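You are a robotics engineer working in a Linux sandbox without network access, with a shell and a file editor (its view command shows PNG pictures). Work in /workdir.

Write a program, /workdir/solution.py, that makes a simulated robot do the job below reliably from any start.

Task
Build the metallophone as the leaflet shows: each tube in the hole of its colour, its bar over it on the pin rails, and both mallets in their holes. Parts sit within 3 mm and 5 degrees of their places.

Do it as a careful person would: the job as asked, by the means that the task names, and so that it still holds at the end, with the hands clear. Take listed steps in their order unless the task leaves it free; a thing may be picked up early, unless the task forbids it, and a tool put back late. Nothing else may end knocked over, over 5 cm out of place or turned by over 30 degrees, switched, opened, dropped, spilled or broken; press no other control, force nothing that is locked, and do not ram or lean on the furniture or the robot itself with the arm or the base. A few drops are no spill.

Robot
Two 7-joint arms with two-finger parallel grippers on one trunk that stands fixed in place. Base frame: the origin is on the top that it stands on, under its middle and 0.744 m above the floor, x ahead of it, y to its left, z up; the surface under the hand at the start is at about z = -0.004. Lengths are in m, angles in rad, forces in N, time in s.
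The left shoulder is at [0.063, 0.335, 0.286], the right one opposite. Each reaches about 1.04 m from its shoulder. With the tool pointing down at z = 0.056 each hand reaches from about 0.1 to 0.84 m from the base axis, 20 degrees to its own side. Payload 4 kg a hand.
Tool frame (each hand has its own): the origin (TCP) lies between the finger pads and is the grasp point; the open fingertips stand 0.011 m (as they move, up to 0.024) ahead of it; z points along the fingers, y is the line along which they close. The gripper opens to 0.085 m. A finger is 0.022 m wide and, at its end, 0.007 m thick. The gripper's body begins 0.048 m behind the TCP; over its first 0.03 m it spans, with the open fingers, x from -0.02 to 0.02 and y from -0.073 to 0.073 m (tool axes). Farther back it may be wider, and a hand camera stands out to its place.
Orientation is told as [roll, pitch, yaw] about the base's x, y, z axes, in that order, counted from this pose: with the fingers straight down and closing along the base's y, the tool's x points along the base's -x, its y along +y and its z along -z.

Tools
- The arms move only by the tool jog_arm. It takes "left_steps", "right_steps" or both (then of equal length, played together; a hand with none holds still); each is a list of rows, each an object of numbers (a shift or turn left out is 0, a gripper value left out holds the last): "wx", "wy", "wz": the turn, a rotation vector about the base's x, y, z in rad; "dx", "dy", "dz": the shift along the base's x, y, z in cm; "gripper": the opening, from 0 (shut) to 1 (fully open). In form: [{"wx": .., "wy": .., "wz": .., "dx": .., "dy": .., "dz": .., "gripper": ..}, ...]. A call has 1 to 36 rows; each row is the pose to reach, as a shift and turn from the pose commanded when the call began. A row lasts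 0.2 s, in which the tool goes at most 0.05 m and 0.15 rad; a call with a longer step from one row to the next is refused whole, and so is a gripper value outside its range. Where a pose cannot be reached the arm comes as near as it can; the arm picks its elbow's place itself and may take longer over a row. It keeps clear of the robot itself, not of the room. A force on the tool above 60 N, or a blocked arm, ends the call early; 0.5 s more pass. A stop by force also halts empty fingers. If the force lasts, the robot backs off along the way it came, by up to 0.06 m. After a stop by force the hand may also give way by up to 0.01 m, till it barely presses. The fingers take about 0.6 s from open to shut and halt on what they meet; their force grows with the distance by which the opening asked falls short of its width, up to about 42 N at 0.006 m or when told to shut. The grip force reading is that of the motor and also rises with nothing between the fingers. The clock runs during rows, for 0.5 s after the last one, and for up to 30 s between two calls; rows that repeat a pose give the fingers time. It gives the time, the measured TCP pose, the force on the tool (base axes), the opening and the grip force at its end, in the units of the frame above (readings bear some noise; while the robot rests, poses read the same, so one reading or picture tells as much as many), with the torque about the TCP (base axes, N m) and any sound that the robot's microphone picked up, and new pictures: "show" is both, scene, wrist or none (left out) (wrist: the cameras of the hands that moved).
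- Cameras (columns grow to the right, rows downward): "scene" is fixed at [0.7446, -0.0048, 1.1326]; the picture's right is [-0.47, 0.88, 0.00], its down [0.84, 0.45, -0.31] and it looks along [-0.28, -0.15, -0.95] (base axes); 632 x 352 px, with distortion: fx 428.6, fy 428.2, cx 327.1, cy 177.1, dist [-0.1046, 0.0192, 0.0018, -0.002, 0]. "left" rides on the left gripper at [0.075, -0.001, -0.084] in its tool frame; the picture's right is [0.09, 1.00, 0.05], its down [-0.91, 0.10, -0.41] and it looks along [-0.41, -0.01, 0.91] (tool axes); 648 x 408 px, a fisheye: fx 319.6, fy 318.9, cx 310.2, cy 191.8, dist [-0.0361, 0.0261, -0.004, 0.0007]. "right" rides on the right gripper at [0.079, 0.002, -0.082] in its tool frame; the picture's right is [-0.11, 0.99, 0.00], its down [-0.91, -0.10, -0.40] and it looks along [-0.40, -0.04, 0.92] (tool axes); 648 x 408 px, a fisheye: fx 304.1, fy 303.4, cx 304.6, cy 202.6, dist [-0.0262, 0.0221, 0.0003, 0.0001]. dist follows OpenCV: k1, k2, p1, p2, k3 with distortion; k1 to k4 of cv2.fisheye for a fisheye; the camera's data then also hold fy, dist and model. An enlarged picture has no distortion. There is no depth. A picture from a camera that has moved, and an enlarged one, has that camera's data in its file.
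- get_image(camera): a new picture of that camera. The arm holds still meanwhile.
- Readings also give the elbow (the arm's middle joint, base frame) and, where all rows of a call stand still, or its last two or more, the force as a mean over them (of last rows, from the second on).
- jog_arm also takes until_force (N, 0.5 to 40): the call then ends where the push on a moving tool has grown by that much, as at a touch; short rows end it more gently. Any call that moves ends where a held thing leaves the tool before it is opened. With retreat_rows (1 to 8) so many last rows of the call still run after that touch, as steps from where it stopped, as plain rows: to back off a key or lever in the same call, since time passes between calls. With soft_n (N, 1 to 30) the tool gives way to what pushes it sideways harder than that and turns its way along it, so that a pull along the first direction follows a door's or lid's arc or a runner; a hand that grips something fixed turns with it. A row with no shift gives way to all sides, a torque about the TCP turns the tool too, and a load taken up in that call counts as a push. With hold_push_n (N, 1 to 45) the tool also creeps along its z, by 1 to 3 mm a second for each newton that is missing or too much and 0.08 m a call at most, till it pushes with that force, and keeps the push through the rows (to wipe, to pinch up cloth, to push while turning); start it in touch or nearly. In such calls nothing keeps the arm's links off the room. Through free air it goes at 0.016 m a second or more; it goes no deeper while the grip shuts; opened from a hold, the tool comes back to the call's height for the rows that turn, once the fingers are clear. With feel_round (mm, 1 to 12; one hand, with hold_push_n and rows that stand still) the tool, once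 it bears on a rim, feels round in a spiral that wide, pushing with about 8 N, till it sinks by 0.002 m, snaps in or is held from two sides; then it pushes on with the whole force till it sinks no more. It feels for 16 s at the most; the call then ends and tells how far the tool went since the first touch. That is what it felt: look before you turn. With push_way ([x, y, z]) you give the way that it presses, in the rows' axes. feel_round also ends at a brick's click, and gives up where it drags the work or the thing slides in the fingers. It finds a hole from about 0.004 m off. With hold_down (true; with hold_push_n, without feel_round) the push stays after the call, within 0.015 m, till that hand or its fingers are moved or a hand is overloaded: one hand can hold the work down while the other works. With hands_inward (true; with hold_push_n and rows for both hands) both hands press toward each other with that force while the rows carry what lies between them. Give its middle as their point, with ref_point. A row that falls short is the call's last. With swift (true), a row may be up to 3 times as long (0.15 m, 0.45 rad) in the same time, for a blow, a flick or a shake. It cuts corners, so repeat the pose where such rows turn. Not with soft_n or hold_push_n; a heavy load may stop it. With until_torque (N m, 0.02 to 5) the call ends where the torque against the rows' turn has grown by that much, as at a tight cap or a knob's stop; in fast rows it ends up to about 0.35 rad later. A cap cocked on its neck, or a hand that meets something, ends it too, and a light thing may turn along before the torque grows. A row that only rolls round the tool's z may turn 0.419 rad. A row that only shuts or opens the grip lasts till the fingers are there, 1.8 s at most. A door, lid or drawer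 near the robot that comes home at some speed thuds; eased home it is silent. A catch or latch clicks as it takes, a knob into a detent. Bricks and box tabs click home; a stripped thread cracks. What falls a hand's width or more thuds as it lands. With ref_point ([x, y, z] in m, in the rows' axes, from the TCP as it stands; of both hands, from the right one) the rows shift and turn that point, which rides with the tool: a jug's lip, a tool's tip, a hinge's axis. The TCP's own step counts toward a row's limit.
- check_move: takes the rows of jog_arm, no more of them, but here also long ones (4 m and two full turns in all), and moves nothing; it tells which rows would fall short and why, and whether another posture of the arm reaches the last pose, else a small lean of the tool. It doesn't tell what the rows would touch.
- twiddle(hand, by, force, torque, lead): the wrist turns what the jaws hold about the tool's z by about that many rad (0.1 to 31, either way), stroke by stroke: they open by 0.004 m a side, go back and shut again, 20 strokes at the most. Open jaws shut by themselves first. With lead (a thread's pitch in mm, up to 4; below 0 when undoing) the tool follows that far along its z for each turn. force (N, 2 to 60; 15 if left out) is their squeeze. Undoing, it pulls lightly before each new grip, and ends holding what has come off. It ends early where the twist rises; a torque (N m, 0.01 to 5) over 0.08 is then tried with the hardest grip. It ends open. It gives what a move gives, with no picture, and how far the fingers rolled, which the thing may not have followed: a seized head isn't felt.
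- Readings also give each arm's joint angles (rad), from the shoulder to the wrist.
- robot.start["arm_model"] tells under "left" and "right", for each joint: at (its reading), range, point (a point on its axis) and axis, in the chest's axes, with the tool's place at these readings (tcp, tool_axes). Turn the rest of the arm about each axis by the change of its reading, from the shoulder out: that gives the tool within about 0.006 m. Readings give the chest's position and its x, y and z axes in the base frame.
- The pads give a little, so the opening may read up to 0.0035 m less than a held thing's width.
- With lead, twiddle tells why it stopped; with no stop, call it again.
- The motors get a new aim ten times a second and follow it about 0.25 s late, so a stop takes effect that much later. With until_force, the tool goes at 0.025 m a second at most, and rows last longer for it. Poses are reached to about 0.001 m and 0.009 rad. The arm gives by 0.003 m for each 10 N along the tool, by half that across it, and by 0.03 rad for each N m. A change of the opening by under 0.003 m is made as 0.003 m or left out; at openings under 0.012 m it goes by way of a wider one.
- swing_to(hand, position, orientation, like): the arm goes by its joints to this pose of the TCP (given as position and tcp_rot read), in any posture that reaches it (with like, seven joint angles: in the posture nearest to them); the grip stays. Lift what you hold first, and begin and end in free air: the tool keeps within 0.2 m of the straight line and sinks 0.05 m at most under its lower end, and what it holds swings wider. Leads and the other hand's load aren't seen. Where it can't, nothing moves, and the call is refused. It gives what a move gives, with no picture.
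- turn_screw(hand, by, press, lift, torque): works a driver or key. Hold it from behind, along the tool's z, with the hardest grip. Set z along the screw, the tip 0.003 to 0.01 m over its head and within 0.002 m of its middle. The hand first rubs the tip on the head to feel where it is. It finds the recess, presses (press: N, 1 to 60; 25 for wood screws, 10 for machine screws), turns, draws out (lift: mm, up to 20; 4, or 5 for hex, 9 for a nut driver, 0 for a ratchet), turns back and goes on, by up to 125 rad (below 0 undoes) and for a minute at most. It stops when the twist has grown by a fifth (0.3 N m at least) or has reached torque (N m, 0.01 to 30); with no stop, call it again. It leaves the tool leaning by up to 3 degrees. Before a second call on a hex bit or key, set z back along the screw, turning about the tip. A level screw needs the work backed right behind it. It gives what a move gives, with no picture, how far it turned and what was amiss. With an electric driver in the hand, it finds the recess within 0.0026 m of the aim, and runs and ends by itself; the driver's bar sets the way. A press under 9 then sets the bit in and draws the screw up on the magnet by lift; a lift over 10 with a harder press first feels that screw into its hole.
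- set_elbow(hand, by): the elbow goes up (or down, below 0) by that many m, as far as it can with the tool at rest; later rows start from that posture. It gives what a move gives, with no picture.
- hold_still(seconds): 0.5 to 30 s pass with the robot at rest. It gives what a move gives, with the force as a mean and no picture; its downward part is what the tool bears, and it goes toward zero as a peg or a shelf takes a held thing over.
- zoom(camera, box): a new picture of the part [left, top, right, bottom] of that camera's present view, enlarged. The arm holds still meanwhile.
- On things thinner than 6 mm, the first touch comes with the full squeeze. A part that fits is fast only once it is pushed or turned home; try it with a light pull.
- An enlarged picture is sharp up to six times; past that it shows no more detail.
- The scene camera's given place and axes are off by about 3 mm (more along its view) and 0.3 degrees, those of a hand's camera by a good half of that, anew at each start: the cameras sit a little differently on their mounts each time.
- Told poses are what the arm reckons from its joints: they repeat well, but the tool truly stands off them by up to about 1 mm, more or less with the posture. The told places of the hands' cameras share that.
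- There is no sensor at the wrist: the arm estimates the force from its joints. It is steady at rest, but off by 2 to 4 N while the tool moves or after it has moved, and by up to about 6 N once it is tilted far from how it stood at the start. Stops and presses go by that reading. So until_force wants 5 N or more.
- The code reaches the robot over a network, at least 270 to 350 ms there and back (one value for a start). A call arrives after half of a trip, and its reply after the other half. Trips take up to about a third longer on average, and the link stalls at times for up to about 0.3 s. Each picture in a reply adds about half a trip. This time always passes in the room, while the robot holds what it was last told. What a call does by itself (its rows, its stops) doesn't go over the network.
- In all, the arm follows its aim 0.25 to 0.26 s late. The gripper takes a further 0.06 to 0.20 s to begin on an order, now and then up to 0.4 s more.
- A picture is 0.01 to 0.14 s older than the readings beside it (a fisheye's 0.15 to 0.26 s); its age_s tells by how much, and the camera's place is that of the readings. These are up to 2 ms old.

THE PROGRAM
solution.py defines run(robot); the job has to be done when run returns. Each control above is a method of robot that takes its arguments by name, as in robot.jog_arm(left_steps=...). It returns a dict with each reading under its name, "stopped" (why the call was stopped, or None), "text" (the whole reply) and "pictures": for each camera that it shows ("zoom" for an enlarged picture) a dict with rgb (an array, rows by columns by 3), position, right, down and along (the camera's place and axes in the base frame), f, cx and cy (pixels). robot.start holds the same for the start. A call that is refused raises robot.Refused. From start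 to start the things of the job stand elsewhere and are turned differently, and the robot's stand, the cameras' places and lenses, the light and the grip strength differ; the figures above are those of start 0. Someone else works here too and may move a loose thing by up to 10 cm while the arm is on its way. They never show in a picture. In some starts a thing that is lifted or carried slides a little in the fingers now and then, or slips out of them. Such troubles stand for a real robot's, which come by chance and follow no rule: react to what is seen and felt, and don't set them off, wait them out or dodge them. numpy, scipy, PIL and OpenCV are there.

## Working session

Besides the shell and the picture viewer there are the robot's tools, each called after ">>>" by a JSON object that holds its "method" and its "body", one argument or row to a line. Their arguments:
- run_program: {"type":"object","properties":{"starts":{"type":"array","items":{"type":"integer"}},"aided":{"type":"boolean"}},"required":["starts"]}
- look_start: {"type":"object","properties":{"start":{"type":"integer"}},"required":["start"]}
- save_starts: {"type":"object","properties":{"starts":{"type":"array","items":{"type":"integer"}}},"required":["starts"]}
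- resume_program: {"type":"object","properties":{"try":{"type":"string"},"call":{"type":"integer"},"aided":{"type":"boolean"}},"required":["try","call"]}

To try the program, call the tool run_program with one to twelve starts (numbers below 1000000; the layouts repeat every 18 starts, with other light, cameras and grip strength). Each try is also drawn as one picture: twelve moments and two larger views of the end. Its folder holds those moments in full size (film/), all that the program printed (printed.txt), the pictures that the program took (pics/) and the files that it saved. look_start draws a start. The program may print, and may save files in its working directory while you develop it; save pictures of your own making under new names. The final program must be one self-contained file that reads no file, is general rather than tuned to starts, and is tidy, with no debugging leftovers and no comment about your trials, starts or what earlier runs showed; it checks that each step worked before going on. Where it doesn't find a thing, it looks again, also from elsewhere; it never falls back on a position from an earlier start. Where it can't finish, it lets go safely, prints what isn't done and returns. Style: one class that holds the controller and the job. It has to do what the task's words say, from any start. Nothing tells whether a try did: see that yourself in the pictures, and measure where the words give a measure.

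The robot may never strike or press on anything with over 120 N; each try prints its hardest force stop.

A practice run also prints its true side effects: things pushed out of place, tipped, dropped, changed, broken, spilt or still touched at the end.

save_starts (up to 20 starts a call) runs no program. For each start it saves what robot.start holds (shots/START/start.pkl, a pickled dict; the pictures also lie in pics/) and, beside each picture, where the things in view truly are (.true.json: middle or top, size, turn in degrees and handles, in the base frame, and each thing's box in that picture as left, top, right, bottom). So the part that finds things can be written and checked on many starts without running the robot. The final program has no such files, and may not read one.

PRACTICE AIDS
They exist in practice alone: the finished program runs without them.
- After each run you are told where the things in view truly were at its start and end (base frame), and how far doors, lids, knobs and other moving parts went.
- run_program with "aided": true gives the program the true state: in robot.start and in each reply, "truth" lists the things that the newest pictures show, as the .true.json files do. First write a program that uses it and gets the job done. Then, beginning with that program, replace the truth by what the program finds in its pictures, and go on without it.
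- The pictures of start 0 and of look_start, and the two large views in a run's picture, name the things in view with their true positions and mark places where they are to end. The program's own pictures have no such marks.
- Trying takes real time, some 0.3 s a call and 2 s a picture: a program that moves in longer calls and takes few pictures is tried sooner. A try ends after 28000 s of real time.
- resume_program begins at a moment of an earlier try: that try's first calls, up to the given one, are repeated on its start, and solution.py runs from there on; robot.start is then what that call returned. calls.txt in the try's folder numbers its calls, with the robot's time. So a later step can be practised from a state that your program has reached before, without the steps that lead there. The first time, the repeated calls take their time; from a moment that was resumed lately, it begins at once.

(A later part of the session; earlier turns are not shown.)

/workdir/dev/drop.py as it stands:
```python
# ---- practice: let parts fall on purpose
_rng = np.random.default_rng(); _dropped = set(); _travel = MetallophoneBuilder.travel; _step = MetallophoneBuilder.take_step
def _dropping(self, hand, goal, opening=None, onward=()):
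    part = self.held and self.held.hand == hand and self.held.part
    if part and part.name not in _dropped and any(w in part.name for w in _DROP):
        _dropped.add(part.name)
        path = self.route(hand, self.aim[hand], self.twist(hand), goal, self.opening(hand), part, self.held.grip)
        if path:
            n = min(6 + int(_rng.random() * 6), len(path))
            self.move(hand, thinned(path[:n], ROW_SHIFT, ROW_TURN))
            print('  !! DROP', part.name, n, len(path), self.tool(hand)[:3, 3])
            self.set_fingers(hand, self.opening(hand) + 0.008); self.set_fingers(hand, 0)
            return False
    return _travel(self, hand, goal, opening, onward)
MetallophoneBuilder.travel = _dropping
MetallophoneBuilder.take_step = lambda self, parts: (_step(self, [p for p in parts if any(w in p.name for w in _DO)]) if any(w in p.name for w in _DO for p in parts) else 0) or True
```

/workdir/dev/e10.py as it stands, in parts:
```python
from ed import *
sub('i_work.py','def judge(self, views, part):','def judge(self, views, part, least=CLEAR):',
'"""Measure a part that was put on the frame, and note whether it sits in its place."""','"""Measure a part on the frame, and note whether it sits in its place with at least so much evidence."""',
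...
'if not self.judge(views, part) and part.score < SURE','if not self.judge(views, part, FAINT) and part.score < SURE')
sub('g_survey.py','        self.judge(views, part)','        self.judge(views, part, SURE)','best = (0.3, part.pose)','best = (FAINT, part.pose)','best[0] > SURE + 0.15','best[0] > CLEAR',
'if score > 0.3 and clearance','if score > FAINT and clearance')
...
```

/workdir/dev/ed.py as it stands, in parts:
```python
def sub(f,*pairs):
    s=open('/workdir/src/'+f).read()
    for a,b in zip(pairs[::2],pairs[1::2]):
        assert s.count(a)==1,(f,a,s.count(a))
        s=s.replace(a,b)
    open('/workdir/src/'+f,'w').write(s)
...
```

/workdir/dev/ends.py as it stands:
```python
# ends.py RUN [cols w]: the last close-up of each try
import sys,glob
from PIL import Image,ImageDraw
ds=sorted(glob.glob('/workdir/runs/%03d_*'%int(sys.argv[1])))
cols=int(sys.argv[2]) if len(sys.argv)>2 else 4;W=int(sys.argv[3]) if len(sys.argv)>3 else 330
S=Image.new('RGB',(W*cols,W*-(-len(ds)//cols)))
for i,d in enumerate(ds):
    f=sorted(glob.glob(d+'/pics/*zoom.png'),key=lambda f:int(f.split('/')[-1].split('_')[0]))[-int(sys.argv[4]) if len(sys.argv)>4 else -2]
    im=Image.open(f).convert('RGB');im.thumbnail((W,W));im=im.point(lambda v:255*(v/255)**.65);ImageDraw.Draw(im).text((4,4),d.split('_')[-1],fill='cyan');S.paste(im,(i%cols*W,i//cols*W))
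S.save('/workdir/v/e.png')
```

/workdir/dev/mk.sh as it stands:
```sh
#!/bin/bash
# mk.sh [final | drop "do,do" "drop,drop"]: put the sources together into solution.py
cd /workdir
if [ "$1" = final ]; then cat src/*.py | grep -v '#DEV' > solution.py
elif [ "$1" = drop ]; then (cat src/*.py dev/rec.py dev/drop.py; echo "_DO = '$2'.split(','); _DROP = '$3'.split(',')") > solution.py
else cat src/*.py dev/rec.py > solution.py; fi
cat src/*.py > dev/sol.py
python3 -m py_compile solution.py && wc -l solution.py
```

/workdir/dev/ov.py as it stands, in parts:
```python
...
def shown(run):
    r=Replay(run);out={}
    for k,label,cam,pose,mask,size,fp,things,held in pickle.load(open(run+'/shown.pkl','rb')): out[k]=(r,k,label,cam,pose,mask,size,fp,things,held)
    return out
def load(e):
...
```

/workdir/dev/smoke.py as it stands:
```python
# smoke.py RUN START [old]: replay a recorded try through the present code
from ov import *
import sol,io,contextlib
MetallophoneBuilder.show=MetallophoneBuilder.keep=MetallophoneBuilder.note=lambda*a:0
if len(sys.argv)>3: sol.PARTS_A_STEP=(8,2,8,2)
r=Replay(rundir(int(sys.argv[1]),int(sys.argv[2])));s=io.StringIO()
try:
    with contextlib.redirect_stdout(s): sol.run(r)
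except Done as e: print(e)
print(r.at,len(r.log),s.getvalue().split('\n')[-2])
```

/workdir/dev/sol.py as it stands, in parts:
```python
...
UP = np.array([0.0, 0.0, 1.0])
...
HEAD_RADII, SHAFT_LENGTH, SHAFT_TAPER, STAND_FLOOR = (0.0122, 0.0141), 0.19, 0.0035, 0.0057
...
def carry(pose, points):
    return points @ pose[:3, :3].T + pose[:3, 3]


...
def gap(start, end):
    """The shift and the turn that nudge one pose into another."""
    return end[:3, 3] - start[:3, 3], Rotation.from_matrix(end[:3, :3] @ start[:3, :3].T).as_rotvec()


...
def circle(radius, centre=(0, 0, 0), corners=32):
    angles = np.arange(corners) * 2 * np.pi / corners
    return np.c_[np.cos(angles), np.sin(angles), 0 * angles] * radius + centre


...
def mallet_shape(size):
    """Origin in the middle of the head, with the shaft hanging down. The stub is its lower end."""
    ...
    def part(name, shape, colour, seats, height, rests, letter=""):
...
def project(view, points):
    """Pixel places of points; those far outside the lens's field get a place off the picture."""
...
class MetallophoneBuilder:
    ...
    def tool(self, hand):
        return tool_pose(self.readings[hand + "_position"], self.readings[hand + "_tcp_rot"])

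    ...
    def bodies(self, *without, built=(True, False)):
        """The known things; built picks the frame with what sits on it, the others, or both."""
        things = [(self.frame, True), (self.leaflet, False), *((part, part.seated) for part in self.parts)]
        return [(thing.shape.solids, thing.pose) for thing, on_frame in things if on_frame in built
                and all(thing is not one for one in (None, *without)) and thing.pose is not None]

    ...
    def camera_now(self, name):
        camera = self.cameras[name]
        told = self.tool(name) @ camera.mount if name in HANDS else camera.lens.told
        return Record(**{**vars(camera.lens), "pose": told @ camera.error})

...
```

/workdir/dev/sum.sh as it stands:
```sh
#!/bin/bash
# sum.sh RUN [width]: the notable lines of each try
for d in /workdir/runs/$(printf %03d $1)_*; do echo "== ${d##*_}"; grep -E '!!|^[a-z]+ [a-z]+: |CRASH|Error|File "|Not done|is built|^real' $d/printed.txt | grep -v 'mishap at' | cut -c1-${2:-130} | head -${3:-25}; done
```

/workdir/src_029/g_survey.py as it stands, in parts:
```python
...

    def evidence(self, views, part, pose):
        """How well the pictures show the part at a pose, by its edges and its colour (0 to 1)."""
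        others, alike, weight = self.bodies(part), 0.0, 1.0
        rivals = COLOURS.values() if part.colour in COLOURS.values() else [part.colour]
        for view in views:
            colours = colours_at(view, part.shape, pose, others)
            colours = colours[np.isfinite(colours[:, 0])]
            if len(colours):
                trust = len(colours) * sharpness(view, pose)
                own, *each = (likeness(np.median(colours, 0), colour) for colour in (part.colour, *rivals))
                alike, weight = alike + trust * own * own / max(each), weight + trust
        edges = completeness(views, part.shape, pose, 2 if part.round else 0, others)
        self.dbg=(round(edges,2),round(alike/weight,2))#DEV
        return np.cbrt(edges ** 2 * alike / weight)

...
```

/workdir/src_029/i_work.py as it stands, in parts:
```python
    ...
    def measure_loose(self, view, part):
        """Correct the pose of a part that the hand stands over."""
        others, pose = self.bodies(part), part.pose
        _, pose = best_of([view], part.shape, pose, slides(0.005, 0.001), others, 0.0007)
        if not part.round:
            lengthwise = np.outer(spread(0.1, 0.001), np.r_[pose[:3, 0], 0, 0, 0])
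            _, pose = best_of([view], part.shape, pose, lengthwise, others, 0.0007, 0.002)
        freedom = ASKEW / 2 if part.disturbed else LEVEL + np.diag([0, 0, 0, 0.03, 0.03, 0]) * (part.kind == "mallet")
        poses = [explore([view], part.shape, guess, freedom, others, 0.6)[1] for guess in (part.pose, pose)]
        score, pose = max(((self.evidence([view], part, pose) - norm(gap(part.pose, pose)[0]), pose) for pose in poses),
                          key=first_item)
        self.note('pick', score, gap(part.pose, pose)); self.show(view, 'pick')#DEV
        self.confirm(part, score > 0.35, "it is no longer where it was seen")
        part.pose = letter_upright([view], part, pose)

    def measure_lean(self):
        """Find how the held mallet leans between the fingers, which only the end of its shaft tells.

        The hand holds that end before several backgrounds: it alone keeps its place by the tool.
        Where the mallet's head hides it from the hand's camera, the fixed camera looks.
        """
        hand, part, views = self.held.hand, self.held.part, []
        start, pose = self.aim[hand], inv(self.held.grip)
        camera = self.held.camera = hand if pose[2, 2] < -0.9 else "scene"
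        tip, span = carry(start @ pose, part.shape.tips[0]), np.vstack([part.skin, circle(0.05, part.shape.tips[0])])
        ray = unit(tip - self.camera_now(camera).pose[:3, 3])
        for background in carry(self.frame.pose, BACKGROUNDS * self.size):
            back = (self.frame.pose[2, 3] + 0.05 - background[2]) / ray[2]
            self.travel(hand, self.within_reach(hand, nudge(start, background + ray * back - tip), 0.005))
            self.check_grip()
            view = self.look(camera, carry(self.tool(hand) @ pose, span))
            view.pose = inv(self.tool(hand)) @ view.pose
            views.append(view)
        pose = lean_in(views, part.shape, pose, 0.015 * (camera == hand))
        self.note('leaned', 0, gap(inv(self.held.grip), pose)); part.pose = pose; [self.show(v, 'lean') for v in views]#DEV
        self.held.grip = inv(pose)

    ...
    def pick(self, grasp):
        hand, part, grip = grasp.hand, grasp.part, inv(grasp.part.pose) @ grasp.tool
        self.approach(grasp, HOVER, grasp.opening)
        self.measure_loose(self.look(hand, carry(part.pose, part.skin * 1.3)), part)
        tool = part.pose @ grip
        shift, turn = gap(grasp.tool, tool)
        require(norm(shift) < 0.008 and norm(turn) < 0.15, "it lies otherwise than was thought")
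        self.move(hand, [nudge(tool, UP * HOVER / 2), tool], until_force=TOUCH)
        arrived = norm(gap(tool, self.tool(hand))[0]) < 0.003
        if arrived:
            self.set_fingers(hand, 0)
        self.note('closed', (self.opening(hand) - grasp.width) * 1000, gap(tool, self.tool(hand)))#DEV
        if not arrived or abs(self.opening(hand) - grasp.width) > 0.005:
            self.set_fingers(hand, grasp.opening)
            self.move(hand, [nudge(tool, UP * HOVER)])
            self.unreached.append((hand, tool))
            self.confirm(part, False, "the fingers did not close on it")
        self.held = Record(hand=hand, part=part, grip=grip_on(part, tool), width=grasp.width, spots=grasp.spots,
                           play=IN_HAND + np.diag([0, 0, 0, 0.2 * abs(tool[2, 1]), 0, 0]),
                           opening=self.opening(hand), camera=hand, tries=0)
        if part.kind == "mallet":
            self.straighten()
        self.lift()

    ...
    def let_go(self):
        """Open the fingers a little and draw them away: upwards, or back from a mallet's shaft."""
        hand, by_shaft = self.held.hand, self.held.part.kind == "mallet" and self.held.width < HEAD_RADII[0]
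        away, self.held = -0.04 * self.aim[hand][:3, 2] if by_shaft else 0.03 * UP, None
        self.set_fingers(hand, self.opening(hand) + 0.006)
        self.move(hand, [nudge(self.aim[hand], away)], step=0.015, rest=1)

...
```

View /workdir/v/s.png

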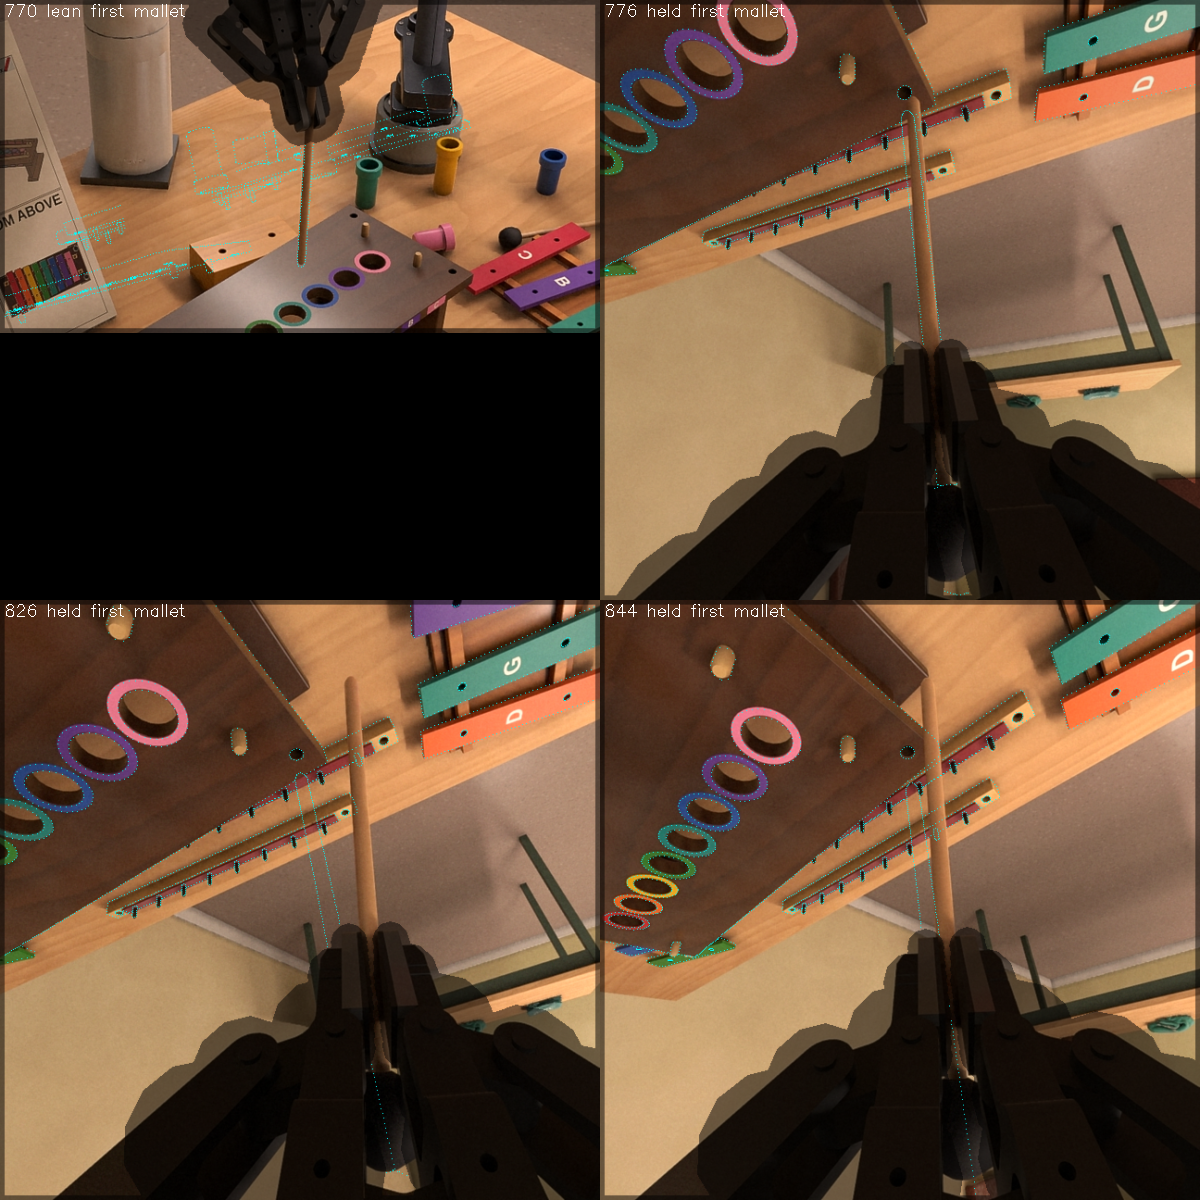

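```bash
cd /workdir/dev && cat > /tmp/e.py <<'E'
from ed import *
sub('g_survey.py','''    def evidence(self, views, part, pose):
        """How well the pictures show the part at a pose, by its edges and its colour (0 to 1)."""
        others, alike, weight = self.bodies(part), 0.0, 1.0
''','''    def evidence(self, views, part, pose, credit=0.0):
        """How well the pictures show the part at a pose (0 to 1), by its edges and its colour, or else a credit."""
        others, alike, weight = self.bodies(part), credit, 1.0
''')
sub('i_work.py','''        score, pose = max(((self.evidence([view], part, pose) - norm(gap(part.pose, pose)[0]), pose) for pose in poses),
                          key=first_item)
''','''        scores = [self.evidence([view], part, pose, credit=0.5) - norm(gap(part.pose, pose)[0]) for pose in poses]
        score, pose = max(zip(scores, poses), key=first_item)
''',
'''        Where the mallet's head hides it from the hand's camera, the fixed camera looks.
''','''        Where it is behind the mallet's head or out of the hand camera's view, the fixed camera looks.
''',
'''        camera = self.held.camera = hand if pose[2, 2] < -0.9 else "scene"
        tip, span = carry(start @ pose, part.shape.tips[0]), np.vstack([part.skin, circle(0.05, part.shape.tips[0])])
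''','''        tip, span = carry(start @ pose, part.shape.tips[0]), np.vstack([part.skin, circle(0.05, part.shape.tips[0])])
        shows = pose[0, 2] < 0.43 and project(self.camera_now(hand), tip)[1] > 20
        camera = self.held.camera = hand if shows else "scene"
''',
'''0.015 * (camera == hand))''','''0.015 * (shows and not self.held.by_shaft))''',
'''                           opening=self.opening(hand), camera=hand, tries=0)
''','''                           by_shaft=part.kind == "mallet" and grasp.width < HEAD_RADII[0],
                           opening=self.opening(hand), camera=hand, tries=0)
''',
'''        hand, by_shaft = self.held.hand, self.held.part.kind == "mallet" and self.held.width < HEAD_RADII[0]
        away, self.held = -0.04 * self.aim[hand][:3, 2] if by_shaft else 0.03 * UP, None
''','''        hand, by_shaft, self.held = self.held.hand, self.held.by_shaft, None
        away = -0.04 * self.aim[hand][:3, 2] if by_shaft else 0.03 * UP
''')
E
PYTHONPATH=. python3 /tmp/e.py && ./mk.sh && cat > t76.py <<'E'
# where the held mallet's tip shows in the hand's camera, in earlier tries
from ov import *
for d in sorted(glob.glob('/workdir/runs/02[6-9]_*')):
    try: S=shown(d)
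    except Exception: continue
    out=[];last=-99
    for k,e in S.items():
        if e[2]=='lean':
            if k-last>8:
                r=e[0];b=MetallophoneBuilder(Record(start=r.start));pose=e[8][e[9]][0]
                h=[list(x[1])[0].split('_')[0] for x in r.log[:k] if x[0]=='jog_arm'][-1]
                tip=carry(b.tool(h)@pose,mallet_shape(e[6]).tips[0]);px=project(b.camera_now(h),tip)
                out.append('%s x%.2f y%.2f r%d c%d'%(e[3][0],pose[0,2],pose[1,2],px[1],px[0]))
            last=k
    print(d[-12:],' | '.join(out[:5]))
E
python3 t76.py
```

```text
1996 solution.py
026_start119 l x0.01 y-0.00 r166 c334 | l x-0.01 y-0.00 r162 c334
026_start120 r x-0.07 y0.00 r146 c334 | r x-0.07 y-0.01 r146 c336
026_start121 l x-0.04 y0.00 r153 c322 | r x0.01 y0.00 r163 c324
026_start122 l x0.01 y0.00 r132 c348 | r x0.01 y-0.00 r160 c343
026_start123 r x0.01 y-0.00 r147 c332 | l x0.01 y0.00 r160 c331
026_start125 
026_start128 l x-0.01 y-0.00 r125 c342 | l x-0.00 y-0.00 r125 c342
026_start129 l x-0.00 y-0.00 r161 c319 | l x-0.00 y-0.00 r161 c318 | l x-0.00 y-0.00 r161 c319
026_start132 l x-0.08 y0.00 r172 c319 | l x-0.05 y0.01 r176 c319
027_start136 r x-0.00 y0.00 r155 c325 | l x-0.02 y0.01 r142 c359
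027_start137 r x-0.08 y0.00 r136 c343 | l x-0.03 y-0.00 r156 c330
027_start142 r x-0.01 y0.01 r134 c337 | l x-0.01 y0.00 r118 c297
027_start143 r x-0.07 y-0.00 r143 c331 | l x-0.06 y-0.01 r117 c324
027_start144 l x-0.03 y0.00 r134 c304 | r x0.00 y-0.00 r132 c340
027_start145 l x-0.05 y-0.00 r161 c341 | l x-0.04 y-0.00 r162 c340
027_start148 r x-0.00 y0.00 r133 c319 | l x0.00 y0.00 r145 c314
027_start149 l x-0.03 y0.01 r150 c311 | l x-0.04 y0.01 r147 c311
027_start151 l x0.00 y0.00 r171 c323 | r x-0.06 y0.00 r143 c321
027_start152 l x-0.09 y0.01 r137 c341 | l x-0.10 y-0.01 r134 c344
027_start153 l x-0.03 y-0.00 r152 c311 | l x-0.04 y-0.00 r152 c311
027_start161 r x0.00 y-0.00 r169 c328 | r x-0.10 y0.01 r150 c326
028_start164 l x-0.00 y0.00 r131 c318 | l x0.08 y-0.06 r146 c331 | s x-0.90 y-0.01 r-41 c333 | l x-0.04 y-0.00 r124 c320
028_start165 s x0.66 y-0.01 r275 c319 | s x0.67 y0.01 r277 c317 | s x0.68 y-0.00 r279 c317 | s x0.68 y-0.00 r280 c317 | s x0.68 y-0.01 r281 c318
028_start168 s x0.80 y0.00 r309 c302 | l x0.03 y-0.06 r161 c342
028_start174 s x0.81 y-0.00 r302 c315 | l x0.17 y0.11 r177 c292 | l x0.06 y0.17 r159 c280 | l x0.07 y0.18 r159 c279 | l x0.07 y0.17 r159 c279
028_start175 s x0.80 y0.00 r295 c312 | r x0.05 y-0.00 r151 c318 | s x0.89 y0.01 r338 c309
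028_start176 l x-0.00 y0.00 r142 c313 | s x0.81 y-0.00 r340 c312 | s x0.81 y-0.01 r341 c312 | l x0.07 y0.00 r155 c314 | l x0.00 y0.03 r143 c308
029_start153 s x-0.71 y-0.01 r45 c300 | s x-0.71 y-0.01 r42 c299 | s x-0.72 y-0.01 r42 c299
029_start161 s x0.91 y0.00 r359 c326
029_start164 s x0.67 y-0.00 r259 c313
029_start165 s x0.66 y0.01 r290 c327 | l x-0.01 y-0.00 r158 c330
029_start168 s x-0.66 y0.01 r61 c324 | s x-0.68 y0.01 r57 c327 | s x-0.54 y0.17 r119 c289 | s x-0.55 y0.07 r114 c316 | s x-0.55 y0.05 r115 c321
029_start174 s x0.79 y0.00 r295 c336 | r x0.32 y0.00 r193 c342
029_start175 s x0.66 y0.00 r262 c314 | s x-0.81 y0.00 r12 c328
029_start176 s x0.85 y-0.01 r352 c313 | s x0.84 y0.00 r349 c311 | s x-0.90 y-0.01 r20 c303 | s x-0.90 y-0.03 r22 c308 | s x-0.90 y-0.02 r21 c308
```

```bash
cd /workdir/dev && sed -i 's/project(self.camera_now(hand), tip)\[1\] > 20/project(self.camera_now(hand), tip)[1] > 35/' ../src/i_work.py && sed -i 's/n = min(6 + int(_rng.random() \* 6), len(path))/n = min(2 + int(_rng.random() * 7), len(path))/' drop.py && ./mk.sh && python3 smoke.py 27 142 && ./mk.sh drop mallet mallet
```

```text
1996 solution.py
559 560 The metallophone is built.
2013 solution.py
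```

>>> {"method": "run_program", "body": {
  "starts": [168,153,176,164,136,144]
}}

```text
start 168: the program ran to its end; ended at 555 s after 311 calls; force stops 0; side effects: none; picture: runs/030_start168/film.png
truly, at the start (base frame, m): red resonator tube middle [0.59, -0.448, 0.03], turned 176.0 degrees; red tone bar middle [0.221, 0.108, 0.006], turned -139.0 degrees; orange resonator tube middle [0.698, -0.488, 0.026], turned 138.0 degrees; orange tone bar middle [0.336, 0.216, 0.006], turned -144.0 degrees; yellow resonator tube middle [0.085, 0.03, 0.022], turned -180.0 degrees; yellow tone bar middle [0.719, -0.338, 0.006], turned -164.0 degrees; green resonator tube middle [0.485, -0.383, 0.02], turned 135.0 degrees; green tone bar middle [0.815, -0.29, 0.006], turned 25.0 degrees; teal resonator tube middle [0.121, -0.058, 0.017], turned 132.0 degrees; teal tone bar middle [0.302, 0.181, 0.006], turned -141.0 degrees; blue resonator tube middle [0.073, 0.147, 0.014], turned 154.0 degrees; blue tone bar middle [0.767, -0.314, 0.006], turned -158.0 degrees; purple resonator tube middle [0.643, -0.262, 0.011], turned 150.0 degrees; purple tone bar middle [0.262, 0.142, 0.006], turned 32.0 degrees; pink resonator tube middle [0.215, -0.016, 0.01], turned 139.0 degrees; pink tone bar middle [0.672, -0.368, 0.006], turned -167.0 degrees
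truly, at the end (base frame, m): red resonator tube middle [0.59, -0.448, 0.03], turned 176.0 degrees; red tone bar middle [0.221, 0.108, 0.006], turned -139.0 degrees; orange resonator tube middle [0.698, -0.488, 0.026], turned 138.0 degrees; orange tone bar middle [0.336, 0.216, 0.006], turned -144.0 degrees; yellow resonator tube middle [0.085, 0.03, 0.022], turned -180.0 degrees; yellow tone bar middle [0.719, -0.338, 0.006], turned -164.0 degrees; green resonator tube middle [0.485, -0.383, 0.02], turned 135.0 degrees; green tone bar middle [0.815, -0.29, 0.006], turned 25.0 degrees; teal resonator tube middle [0.121, -0.058, 0.017], turned 132.0 degrees; teal tone bar middle [0.302, 0.181, 0.006], turned -141.0 degrees; blue resonator tube middle [0.073, 0.147, 0.014], turned 154.0 degrees; blue tone bar middle [0.767, -0.314, 0.006], turned -158.0 degrees; purple resonator tube middle [0.643, -0.262, 0.011], turned 150.0 degrees; purple tone bar middle [0.262, 0.142, 0.006], turned 32.0 degrees; pink resonator tube middle [0.215, -0.016, 0.01], turned 139.0 degrees; pink tone bar middle [0.672, -0.368, 0.006], turned -167.0 degrees

start 153: the program ran to its end; ended at 876 s after 425 calls; force stops 0; side effects: none; picture: runs/030_start153/film.png
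truly, at the start (base frame, m): red resonator tube middle [0.116, -0.051, 0.041], turned 109.0 degrees; red tone bar middle [0.328, 0.151, 0.013], turned -147.0 degrees; orange resonator tube middle [0.105, 0.085, 0.036], turned 100.0 degrees; orange tone bar middle [0.649, -0.469, 0.013], turned 21.0 degrees; yellow resonator tube middle [0.529, -0.661, 0.032], turned 88.0 degrees; yellow tone bar middle [0.189, 0.059, 0.013], turned 34.0 degrees; green resonator tube middle [0.06, -0.062, 0.03], turned 125.0 degrees; green tone bar middle [0.708, -0.458, 0.013], turned 23.0 degrees; teal resonator tube middle [0.469, -0.603, 0.027], turned 106.0 degrees; teal tone bar middle [0.277, 0.115, 0.013], turned -139.0 degrees; blue resonator tube middle [0.395, -0.553, 0.024], turned 84.0 degrees; blue tone bar middle [0.237, 0.086, 0.013], turned -145.0 degrees; purple resonator tube middle [0.253, -0.039, 0.021], turned 107.0 degrees; purple tone bar middle [0.595, -0.491, 0.013], turned 17.0 degrees; pink resonator tube middle [0.468, -0.501, 0.02], turned 125.0 degrees; pink tone bar middle [0.539, -0.5, 0.013], turned -153.0 degrees
truly, at the end (base frame, m): red resonator tube middle [0.116, -0.051, 0.041], turned 109.0 degrees; red tone bar middle [0.328, 0.151, 0.013], turned -147.0 degrees; orange resonator tube middle [0.105, 0.085, 0.036], turned 100.0 degrees; orange tone bar middle [0.649, -0.469, 0.013], turned 21.0 degrees; yellow resonator tube middle [0.529, -0.661, 0.032], turned 88.0 degrees; yellow tone bar middle [0.19, 0.059, 0.013], turned 34.0 degrees; green resonator tube middle [0.06, -0.062, 0.03], turned 125.0 degrees; green tone bar middle [0.708, -0.458, 0.013], turned 23.0 degrees; teal resonator tube middle [0.469, -0.603, 0.027],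 turned 106.0 degrees; teal tone bar middle [0.277, 0.115, 0.013], turned -139.0 degrees; blue resonator tube middle [0.395, -0.553, 0.024], turned 84.0 degrees; blue tone bar middle [0.237, 0.086, 0.013], turned -145.0 degrees; purple resonator tube middle [0.253, -0.039, 0.021], turned 107.0 degrees; purple tone bar middle [0.595, -0.491, 0.013], turned 17.0 degrees; pink resonator tube middle [0.468, -0.501, 0.02], turned 125.0 degrees; pink tone bar middle [0.539, -0.5, 0.013], turned -153.0 degrees

start 176: the program ran to its end; ended at 613 s after 336 calls; force stops 0; side effects: none; picture: runs/030_start176/film.png
truly, at the start (base frame, m): red resonator tube middle [0.592, -0.381, 0.035], turned 130.0 degrees; red tone bar middle [0.728, -0.227, 0.009], turned 40.0 degrees; orange resonator tube middle [0.151, -0.057, 0.03], turned 134.0 degrees; orange tone bar middle [0.76, -0.189, 0.009], turned 36.0 degrees; yellow resonator tube middle [0.551, -0.36, 0.026], turned 116.0 degrees; yellow tone bar middle [0.256, 0.258, 0.009], turned 48.0 degrees; green resonator tube middle [0.185, -0.126, 0.024], turned 145.0 degrees; green tone bar middle [0.155, 0.135, 0.009], turned 55.0 degrees; teal resonator tube middle [0.093, 0.053, 0.021], turned 126.0 degrees; teal tone bar middle [0.805, -0.152, 0.009], turned -142.0 degrees; blue resonator tube middle [0.806, -0.358, 0.018], turned 96.0 degrees; blue tone bar middle [0.194, 0.181, 0.009], turned 52.0 degrees; purple resonator tube middle [0.682, -0.387, 0.015], turned 170.0 degrees; purple tone bar middle [0.226, 0.223, 0.009], turned 53.0 degrees; pink resonator tube middle [0.021, 0.081, 0.014], turned 123.0 degrees; pink tone bar middle [0.686, -0.269, 0.009], turned 31.0 degrees
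truly, at the end (base frame, m): red resonator tube middle [0.592, -0.381, 0.035], turned 130.0 degrees; red tone bar middle [0.728, -0.227, 0.009], turned 40.0 degrees; orange resonator tube middle [0.151, -0.057, 0.03], turned 134.0 degrees; orange tone bar middle [0.76, -0.189, 0.009], turned 36.0 degrees; yellow resonator tube middle [0.551, -0.36, 0.026], turned 116.0 degrees; yellow tone bar middle [0.256, 0.258, 0.009], turned 48.0 degrees; green resonator tube middle [0.185, -0.126, 0.024], turned 145.0 degrees; green tone bar middle [0.155, 0.135, 0.009], turned 55.0 degrees; teal resonator tube middle [0.093, 0.053, 0.021], turned 126.0 degrees; teal tone bar middle [0.805, -0.152, 0.009], turned -142.0 degrees; blue resonator tube middle [0.806, -0.358, 0.018], turned 96.0 degrees; blue tone bar middle [0.194, 0.181, 0.009], turned 52.0 degrees; purple resonator tube middle [0.682, -0.387, 0.015], turned 170.0 degrees; purple tone bar middle [0.226, 0.223, 0.009], turned 53.0 degrees; pink resonator tube middle [0.021, 0.081, 0.014], turned 123.0 degrees; pink tone bar middle [0.686, -0.269, 0.009], turned 31.0 degrees

start 164: the program ran to its end; ended at 528 s after 299 calls; force stops 0; side effects: none; picture: runs/030_start164/film.png
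truly, at the start (base frame, m): red resonator tube middle [0.33, -0.065, 0.037], turned 74.0 degrees; red tone bar middle [0.562, -0.075, 0.011], turned -2.0 degrees; orange resonator tube middle [0.27, 0.593, 0.032], turned 92.0 degrees; orange tone bar middle [0.512, 0.661, 0.011], turned 177.0 degrees; yellow resonator tube middle [0.328, -0.128, 0.028], turned 51.0 degrees; yellow tone bar middle [0.507, -0.068, 0.011], turned -10.0 degrees; green resonator tube middle [0.135, 0.625, 0.026], turned 133.0 degrees; green tone bar middle [0.345, 0.605, 0.011], turned 15.0 degrees; teal resonator tube middle [0.179, 0.424, 0.023], turned 65.0 degrees; teal tone bar middle [0.456, 0.642, 0.011], turned 4.0 degrees; blue resonator tube middle [0.311, 0.012, 0.02], turned 64.0 degrees; blue tone bar middle [0.627, -0.082, 0.011], turned 2.0 degrees; purple resonator tube middle [0.189, 0.524, 0.017], turned 110.0 degrees; purple tone bar middle [0.394, 0.622, 0.011], turned -172.0 degrees; pink resonator tube middle [0.359, -0.195, 0.016], turned 71.0 degrees; pink tone bar middle [0.445, -0.058, 0.011], turned -174.0 degrees
truly, at the end (base frame, m): red resonator tube middle [0.33, -0.065, 0.037], turned 74.0 degrees; red tone bar middle [0.562, -0.075, 0.011], turned -2.0 degrees; orange resonator tube middle [0.27, 0.593, 0.032], turned 92.0 degrees; orange tone bar middle [0.512, 0.661, 0.011], turned 177.0 degrees; yellow resonator tube middle [0.328, -0.128, 0.028], turned 51.0 degrees; yellow tone bar middle [0.507, -0.068, 0.011], turned -10.0 degrees; green resonator tube middle [0.135, 0.625, 0.026], turned 133.0 degrees; green tone bar middle [0.345, 0.605, 0.011], turned 15.0 degrees; teal resonator tube middle [0.179, 0.424, 0.023], turned 65.0 degrees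; teal tone bar middle [0.456, 0.642, 0.011], turned 4.0 degrees; blue resonator tube middle [0.311, 0.012, 0.02], turned 64.0 degrees; blue tone bar middle [0.627, -0.082, 0.011], turned 2.0 degrees; purple resonator tube middle [0.189, 0.524, 0.017], turned 110.0 degrees; purple tone bar middle [0.394, 0.622, 0.011], turned -172.0 degrees; pink resonator tube middle [0.359, -0.195, 0.016], turned 71.0 degrees; pink tone bar middle [0.445, -0.058, 0.011], turned -174.0 degrees

start 136: the program ran to its end; ended at 572 s after 320 calls; force stops 0; side effects: none; picture: runs/030_start136/film.png
truly, at the start (base frame, m): red resonator tube middle [0.14, -0.135, 0.039], turned 149.0 degrees; red tone bar middle [0.303, 0.262, 0.014], turned 57.0 degrees; orange resonator tube middle [0.448, -0.41, 0.035], turned 104.0 degrees; orange tone bar middle [0.76, -0.318, 0.014], turned 41.0 degrees; yellow resonator tube middle [0.595, -0.372, 0.031], turned 134.0 degrees; yellow tone bar middle [0.167, 0.136, 0.014], turned -124.0 degrees; green resonator tube middle [0.561, -0.422, 0.029], turned 143.0 degrees; green tone bar middle [0.72, -0.363, 0.014], turned 47.0 degrees; teal resonator tube middle [0.632, -0.266, 0.026], turned 163.0 degrees; teal tone bar middle [0.253, 0.219, 0.014], turned -139.0 degrees; blue resonator tube middle [0.078, 0.087, 0.023], turned 112.0 degrees; blue tone bar middle [0.807, -0.281, 0.014], turned 34.0 degrees; purple resonator tube middle [0.087, -0.03, 0.02], turned 146.0 degrees; purple tone bar middle [0.212, 0.18, 0.014], turned 48.0 degrees; pink resonator tube middle [0.197, 0.027, 0.019], turned 116.0 degrees; pink tone bar middle [0.856, -0.238, 0.014], turned -152.0 degrees
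truly, at the end (base frame, m): red resonator tube middle [0.14, -0.135, 0.039], turned 149.0 degrees; red tone bar middle [0.303, 0.262, 0.014], turned 57.0 degrees; orange resonator tube middle [0.448, -0.41, 0.035], turned 104.0 degrees; orange tone bar middle [0.76, -0.318, 0.014], turned 41.0 degrees; yellow resonator tube middle [0.595, -0.372, 0.031], turned 134.0 degrees; yellow tone bar middle [0.167, 0.136, 0.014], turned -124.0 degrees; green resonator tube middle [0.561, -0.422, 0.029], turned 143.0 degrees; green tone bar middle [0.72, -0.363, 0.014], turned 47.0 degrees; teal resonator tube middle [0.632, -0.266, 0.026], turned 163.0 degrees; teal tone bar middle [0.253, 0.219, 0.014], turned -139.0 degrees; blue resonator tube middle [0.078, 0.087, 0.023], turned 112.0 degrees; blue tone bar middle [0.807, -0.281, 0.014], turned 34.0 degrees; purple resonator tube middle [0.087, -0.03, 0.02], turned 146.0 degrees; purple tone bar middle [0.212, 0.18, 0.014], turned 48.0 degrees; pink resonator tube middle [0.197, 0.027, 0.019], turned 116.0 degrees; pink tone bar middle [0.856, -0.238, 0.014], turned -152.0 degrees

start 144: the program ran to its end; ended at 607 s after 333 calls; force stops 0; side effects: none; picture: runs/030_start144/film.png
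truly, at the start (base frame, m): red resonator tube middle [0.521, -0.355, 0.037], turned 132.0 degrees; red tone bar middle [0.139, 0.148, 0.011], turned -147.0 degrees; orange resonator tube middle [0.072, 0.057, 0.032], turned 102.0 degrees; orange tone bar middle [0.292, 0.245, 0.011], turned -150.0 degrees; yellow resonator tube middle [0.601, -0.414, 0.028], turned 108.0 degrees; yellow tone bar middle [0.731, -0.352, 0.011], turned -120.0 degrees; green resonator tube middle [0.559, -0.311, 0.026], turned 99.0 degrees; green tone bar middle [0.774, -0.309, 0.011], turned 55.0 degrees; teal resonator tube middle [0.137, -0.118, 0.023], turned 106.0 degrees; teal tone bar middle [0.192, 0.177, 0.011], turned -153.0 degrees; blue resonator tube middle [0.142, 0.019, 0.02], turned 104.0 degrees; blue tone bar middle [0.246, 0.211, 0.011], turned -163.0 degrees; purple resonator tube middle [0.195, -0.054, 0.017], turned 119.0 degrees; purple tone bar middle [0.816, -0.261, 0.011], turned 36.0 degrees; pink resonator tube middle [0.666, -0.508, 0.016], turned 125.0 degrees; pink tone bar middle [0.692, -0.394, 0.011], turned 49.0 degrees
truly, at the end (base frame, m): red resonator tube middle [0.521, -0.355, 0.037], turned 132.0 degrees; red tone bar middle [0.139, 0.148, 0.011], turned -147.0 degrees; orange resonator tube middle [0.072, 0.057, 0.032], turned 102.0 degrees; orange tone bar middle [0.292, 0.245, 0.011], turned -150.0 degrees; yellow resonator tube middle [0.601, -0.414, 0.028], turned 108.0 degrees; yellow tone bar middle [0.731, -0.352, 0.011], turned -120.0 degrees; green resonator tube middle [0.559, -0.311, 0.026], turned 99.0 degrees; green tone bar middle [0.774, -0.309, 0.011], turned 55.0 degrees; teal resonator tube middle [0.137, -0.118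, 0.023], turned 106.0 degrees; teal tone bar middle [0.192, 0.177, 0.011], turned -153.0 degrees; blue resonator tube middle [0.142, 0.019, 0.02], turned 104.0 degrees; blue tone bar middle [0.246, 0.211, 0.011], turned -163.0 degrees; purple resonator tube middle [0.195, -0.054, 0.017], turned 119.0 degrees; purple tone bar middle [0.816, -0.261, 0.011], turned 36.0 degrees; pink resonator tube middle [0.666, -0.508, 0.016], turned 125.0 degrees; pink tone bar middle [0.692, -0.394, 0.011], turned 49.0 degrees
```

```bash
cd /workdir && cp -r src src_030 && dev/mk.sh final && dev/sum.sh 30 100 30 | grep -v -E 'follow|thud|slipped' && cd dev && python3 ends.py 30 3 400
```

```text
1921 solution.py
== start136
  !! DROP second mallet 8 16 [ 0.3128 -0.1678  0.3146]
  !! DROP first mallet 4 16 [ 0.2708 -0.1889  0.3118]
The metallophone is built.
real 745 cpu 152 calls 321
== start144
  !! DROP second mallet 7 22 [ 0.2196 -0.1463  0.3466]
  !! DROP first mallet 2 14 [ 0.2627 -0.1834  0.2728]
The metallophone is built.
real 833 cpu 205 calls 334
== start153
  !! DROP second mallet 8 25 [ 0.1639 -0.1329  0.3599]
  !! refused 142 set_elbow 0.41265870024227813 is not a number from -0.4 to 0.4
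second mallet: it cannot be seated as it is held
second mallet: it cannot be seated as it is held
second mallet: it cannot be seated as it is held
second mallet: it cannot be seated as it is held
second mallet: it cannot be seated as it is held
second mallet: it cannot be seated as it is held
second mallet: it cannot be seated as it is held
second mallet: it cannot be seated as it is held
second mallet: it cannot be seated as it is held
second mallet: it cannot be seated as it is held
second mallet: it cannot be seated as it is held
second mallet: it cannot be seated as it is held
second mallet: it cannot be seated as it is held
second mallet: it cannot be seated as it is held
second mallet: it cannot be seated as it is held
second mallet: it cannot be seated as it is held
  !! DROP first mallet 8 14 [ 0.1915 -0.1664  0.3296]
first mallet: the fingers did not close on it
The metallophone is built.
real 1087 cpu 305 calls 426
== start164
  !! DROP second mallet 2 37 [0.2241 0.2588 0.2738]
  !! DROP first mallet 2 37 [0.2145 0.3159 0.2715]
The metallophone is built.
real 614 cpu 126 calls 300
== start168
  !! DROP first mallet 4 13 [ 0.2413 -0.1519  0.3008]
  !! DROP second mallet 5 29 [ 0.2783 -0.2033  0.3211]
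The metallophone is built.
real 667 cpu 123 calls 312
== start176
  !! DROP first mallet 8 19 [ 0.3022 -0.1903  0.3152]
  !! DROP second mallet 2 17 [ 0.2629 -0.1849  0.2715]
The metallophone is built.
real 818 cpu 202 calls 337
```

View /workdir/v/e.png

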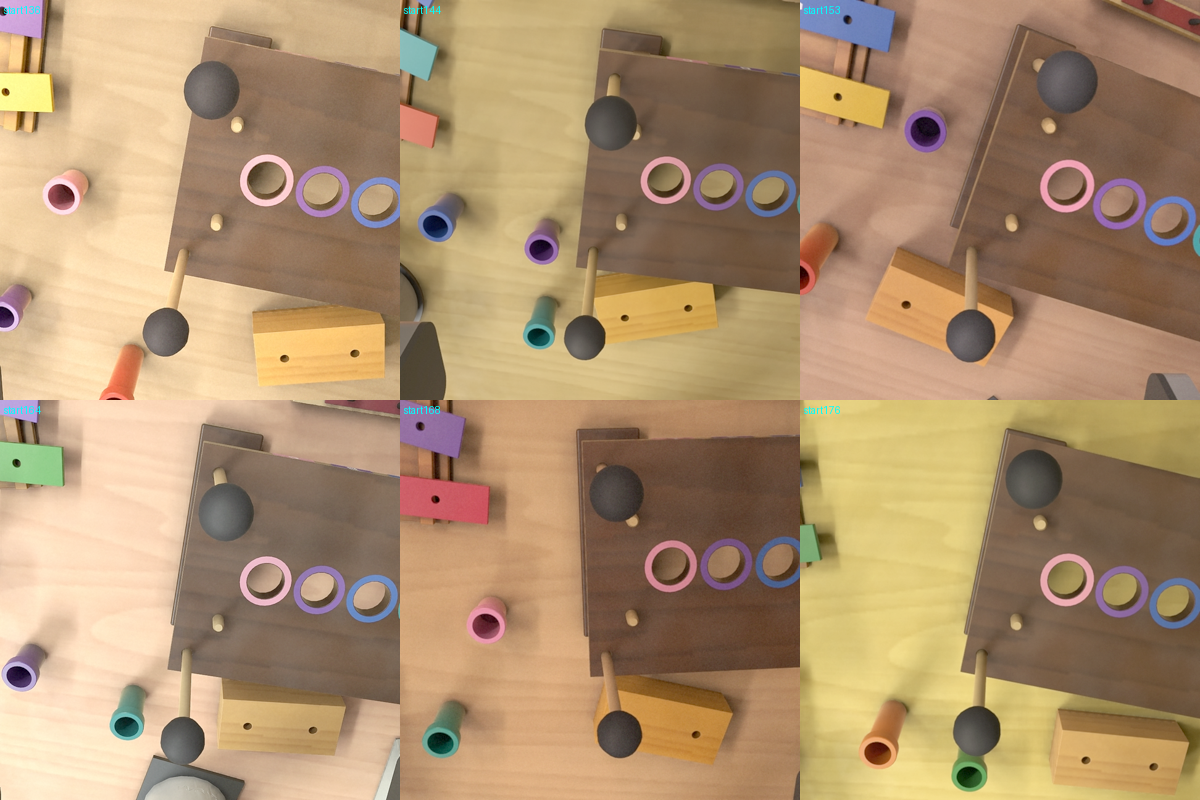

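```bash
cd /workdir/dev && python3 - <<'E'
import pickle
L=pickle.load(open('/workdir/runs/030_start153/log.pkl','rb'))
for k in range(132,158):
    n,a,r,_=L[k]
    if n=='jog_arm':
        h=list(a)[0].split('_')[0];print(k,h[0],len(a[h+'_steps']),r[h+'_position'],r[h+'_tcp_rot'],r[h+'_elbow'],[round(x,1) for x in r[h+'_joint angles']])
    elif n in('set_elbow','swing_to'): print(k,n,a.get('by'),r if isinstance(r,str) else r[a['hand']+'_elbow'])
E
grep -n -B12 -m1 'cannot be seated' ../runs/030_start153/printed.txt | cut -c1-130
```

```text
132 r 20 [0.1999, -0.1482, 0.3602] [0.003, -0.002, 2.435] [-0.037, -0.352, 0.6951] [0.2, -0.2, -0.6, 1.8, -0.1, 1.5, -1.4]
135 r 18 [0.1999, -0.1182, 0.3596] [-0.002, -0.002, -1.848] [0.0079, -0.364, 0.7018] [0.5, -0.1, -0.4, 1.8, -0.1, 1.5, 0.4]
138 r 19 [0.2002, -0.1855, 0.3598] [0.002, -0.007, 0.152] [-0.0241, -0.4078, 0.691] [0.7, -0.3, -0.1, 1.9, -0.0, 1.5, 2.5]
141 r 33 [0.1511, -0.1448, 0.1183] [0.34, 0.77, -2.937] [-0.3391, -0.209, 0.226] [-0.3, -1.7, -1.2, 2.4, -0.9, 1.3, -0.3]
142 set_elbow 0.41265870024227813 0.41265870024227813 is not a number from -0.4 to 0.4
144 r 2 [0.1501, -0.1437, 0.0798] [0.352, 0.78, -2.929] [-0.3349, -0.2229, 0.1859] [-0.3, -1.8, -1.3, 2.4, -1.0, 1.3, -0.4]
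145 r 1 [0.1501, -0.1437, 0.0801] [0.351, 0.78, -2.93] [-0.3349, -0.2229, 0.1859] [-0.3, -1.8, -1.3, 2.4, -1.0, 1.3, -0.4]
146 r 3 [0.15, -0.1439, 0.1006] [0.351, 0.78, -2.93] [-0.3379, -0.2171, 0.2062] [-0.3, -1.7, -1.2, 2.4, -0.9, 1.3, -0.4]
148 r 27 [0.2243, -0.3001, 0.0637] [-0.354, 0.366, -1.194] [0.3132, -0.168, 0.581] [-2.6, -0.8, -2.2, 2.3, -0.7, 1.1, 3.0]
149 set_elbow 0.05891270751725952 [0.298, -0.2602, 0.6261]
150 r 12 [0.2238, -0.2998, 0.0273] [-0.356, 0.367, -1.195] [0.3371, -0.253, 0.5938] [-2.9, -0.7, -2.6, 2.3, -0.6, 0.8, 2.8]
151 r 1 [0.2239, -0.2998, 0.0275] [-0.356, 0.367, -1.194] [0.3359, -0.253, 0.5939] [-2.9, -0.7, -2.6, 2.3, -0.6, 0.8, 2.8]
152 r 4 [0.2402, -0.3074, 0.0633] [-0.356, 0.367, -1.195] [0.3069, -0.248, 0.6171] [-2.9, -0.7, -2.5, 2.3, -0.5, 0.9, 2.8]
154 r 15 [0.2306, -0.3215, 0.3601] [0.0, 0.005, -1.237] [-0.0689, -0.416, 0.677] [-2.4, 0.4, -2.7, 1.9, 0.2, 1.5, 1.6]
157 r 18 [0.2832, -0.3191, 0.3592] [0.002, -0.004, 3.049] [-0.0229, -0.3761, 0.6959] [-2.5, 0.2, -2.6, 1.9, 0.1, 1.5, -0.3]
40-   maybe 0.00 [0.0, 0.58] 0 [-0.088  0.027  0.211] 1.0
41-   maybe 0.73 [0.67, 0.89] 0 [ 0.026 -0.156  0.01 ] -0.36
42-   maybe 0.30 [0.21, 0.75] 0 [ 0.105 -0.284  0.012] -1.0
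43-   maybe 0.40 [0.3, 0.71] 0 [ 0.106 -0.37   0.01 ] -0.09
44-   maybe 0.20 [0.27, 0.71] 0 [ 0.1   -0.324  0.017] -0.99
45-   found second mallet 0.73 (array([ 0.0256, -0.1562,  0.0095]), array([ 0.0952,  0.9293, -0.3568]))
46-   examine 0.75 [0.6, -0.2, 1.1] [33, 16, 23]
47-   judge second mallet off 110.3 0.75 z -54.5 tilt 1.921
48-second mallet right 283.8 140 (0, 0.007, -0.68)
49-  !! refused 142 set_elbow 0.41265870024227813 is not a number from -0.4 to 0.4
50-   pick 0.66 [-0.1, 0.3, 1.3] [-3, -12, 3]
51-   closed 0.05 [0.1, -0.1, -0.6] [1, 1, -1]
52:second mallet: it cannot be seated as it is held
```

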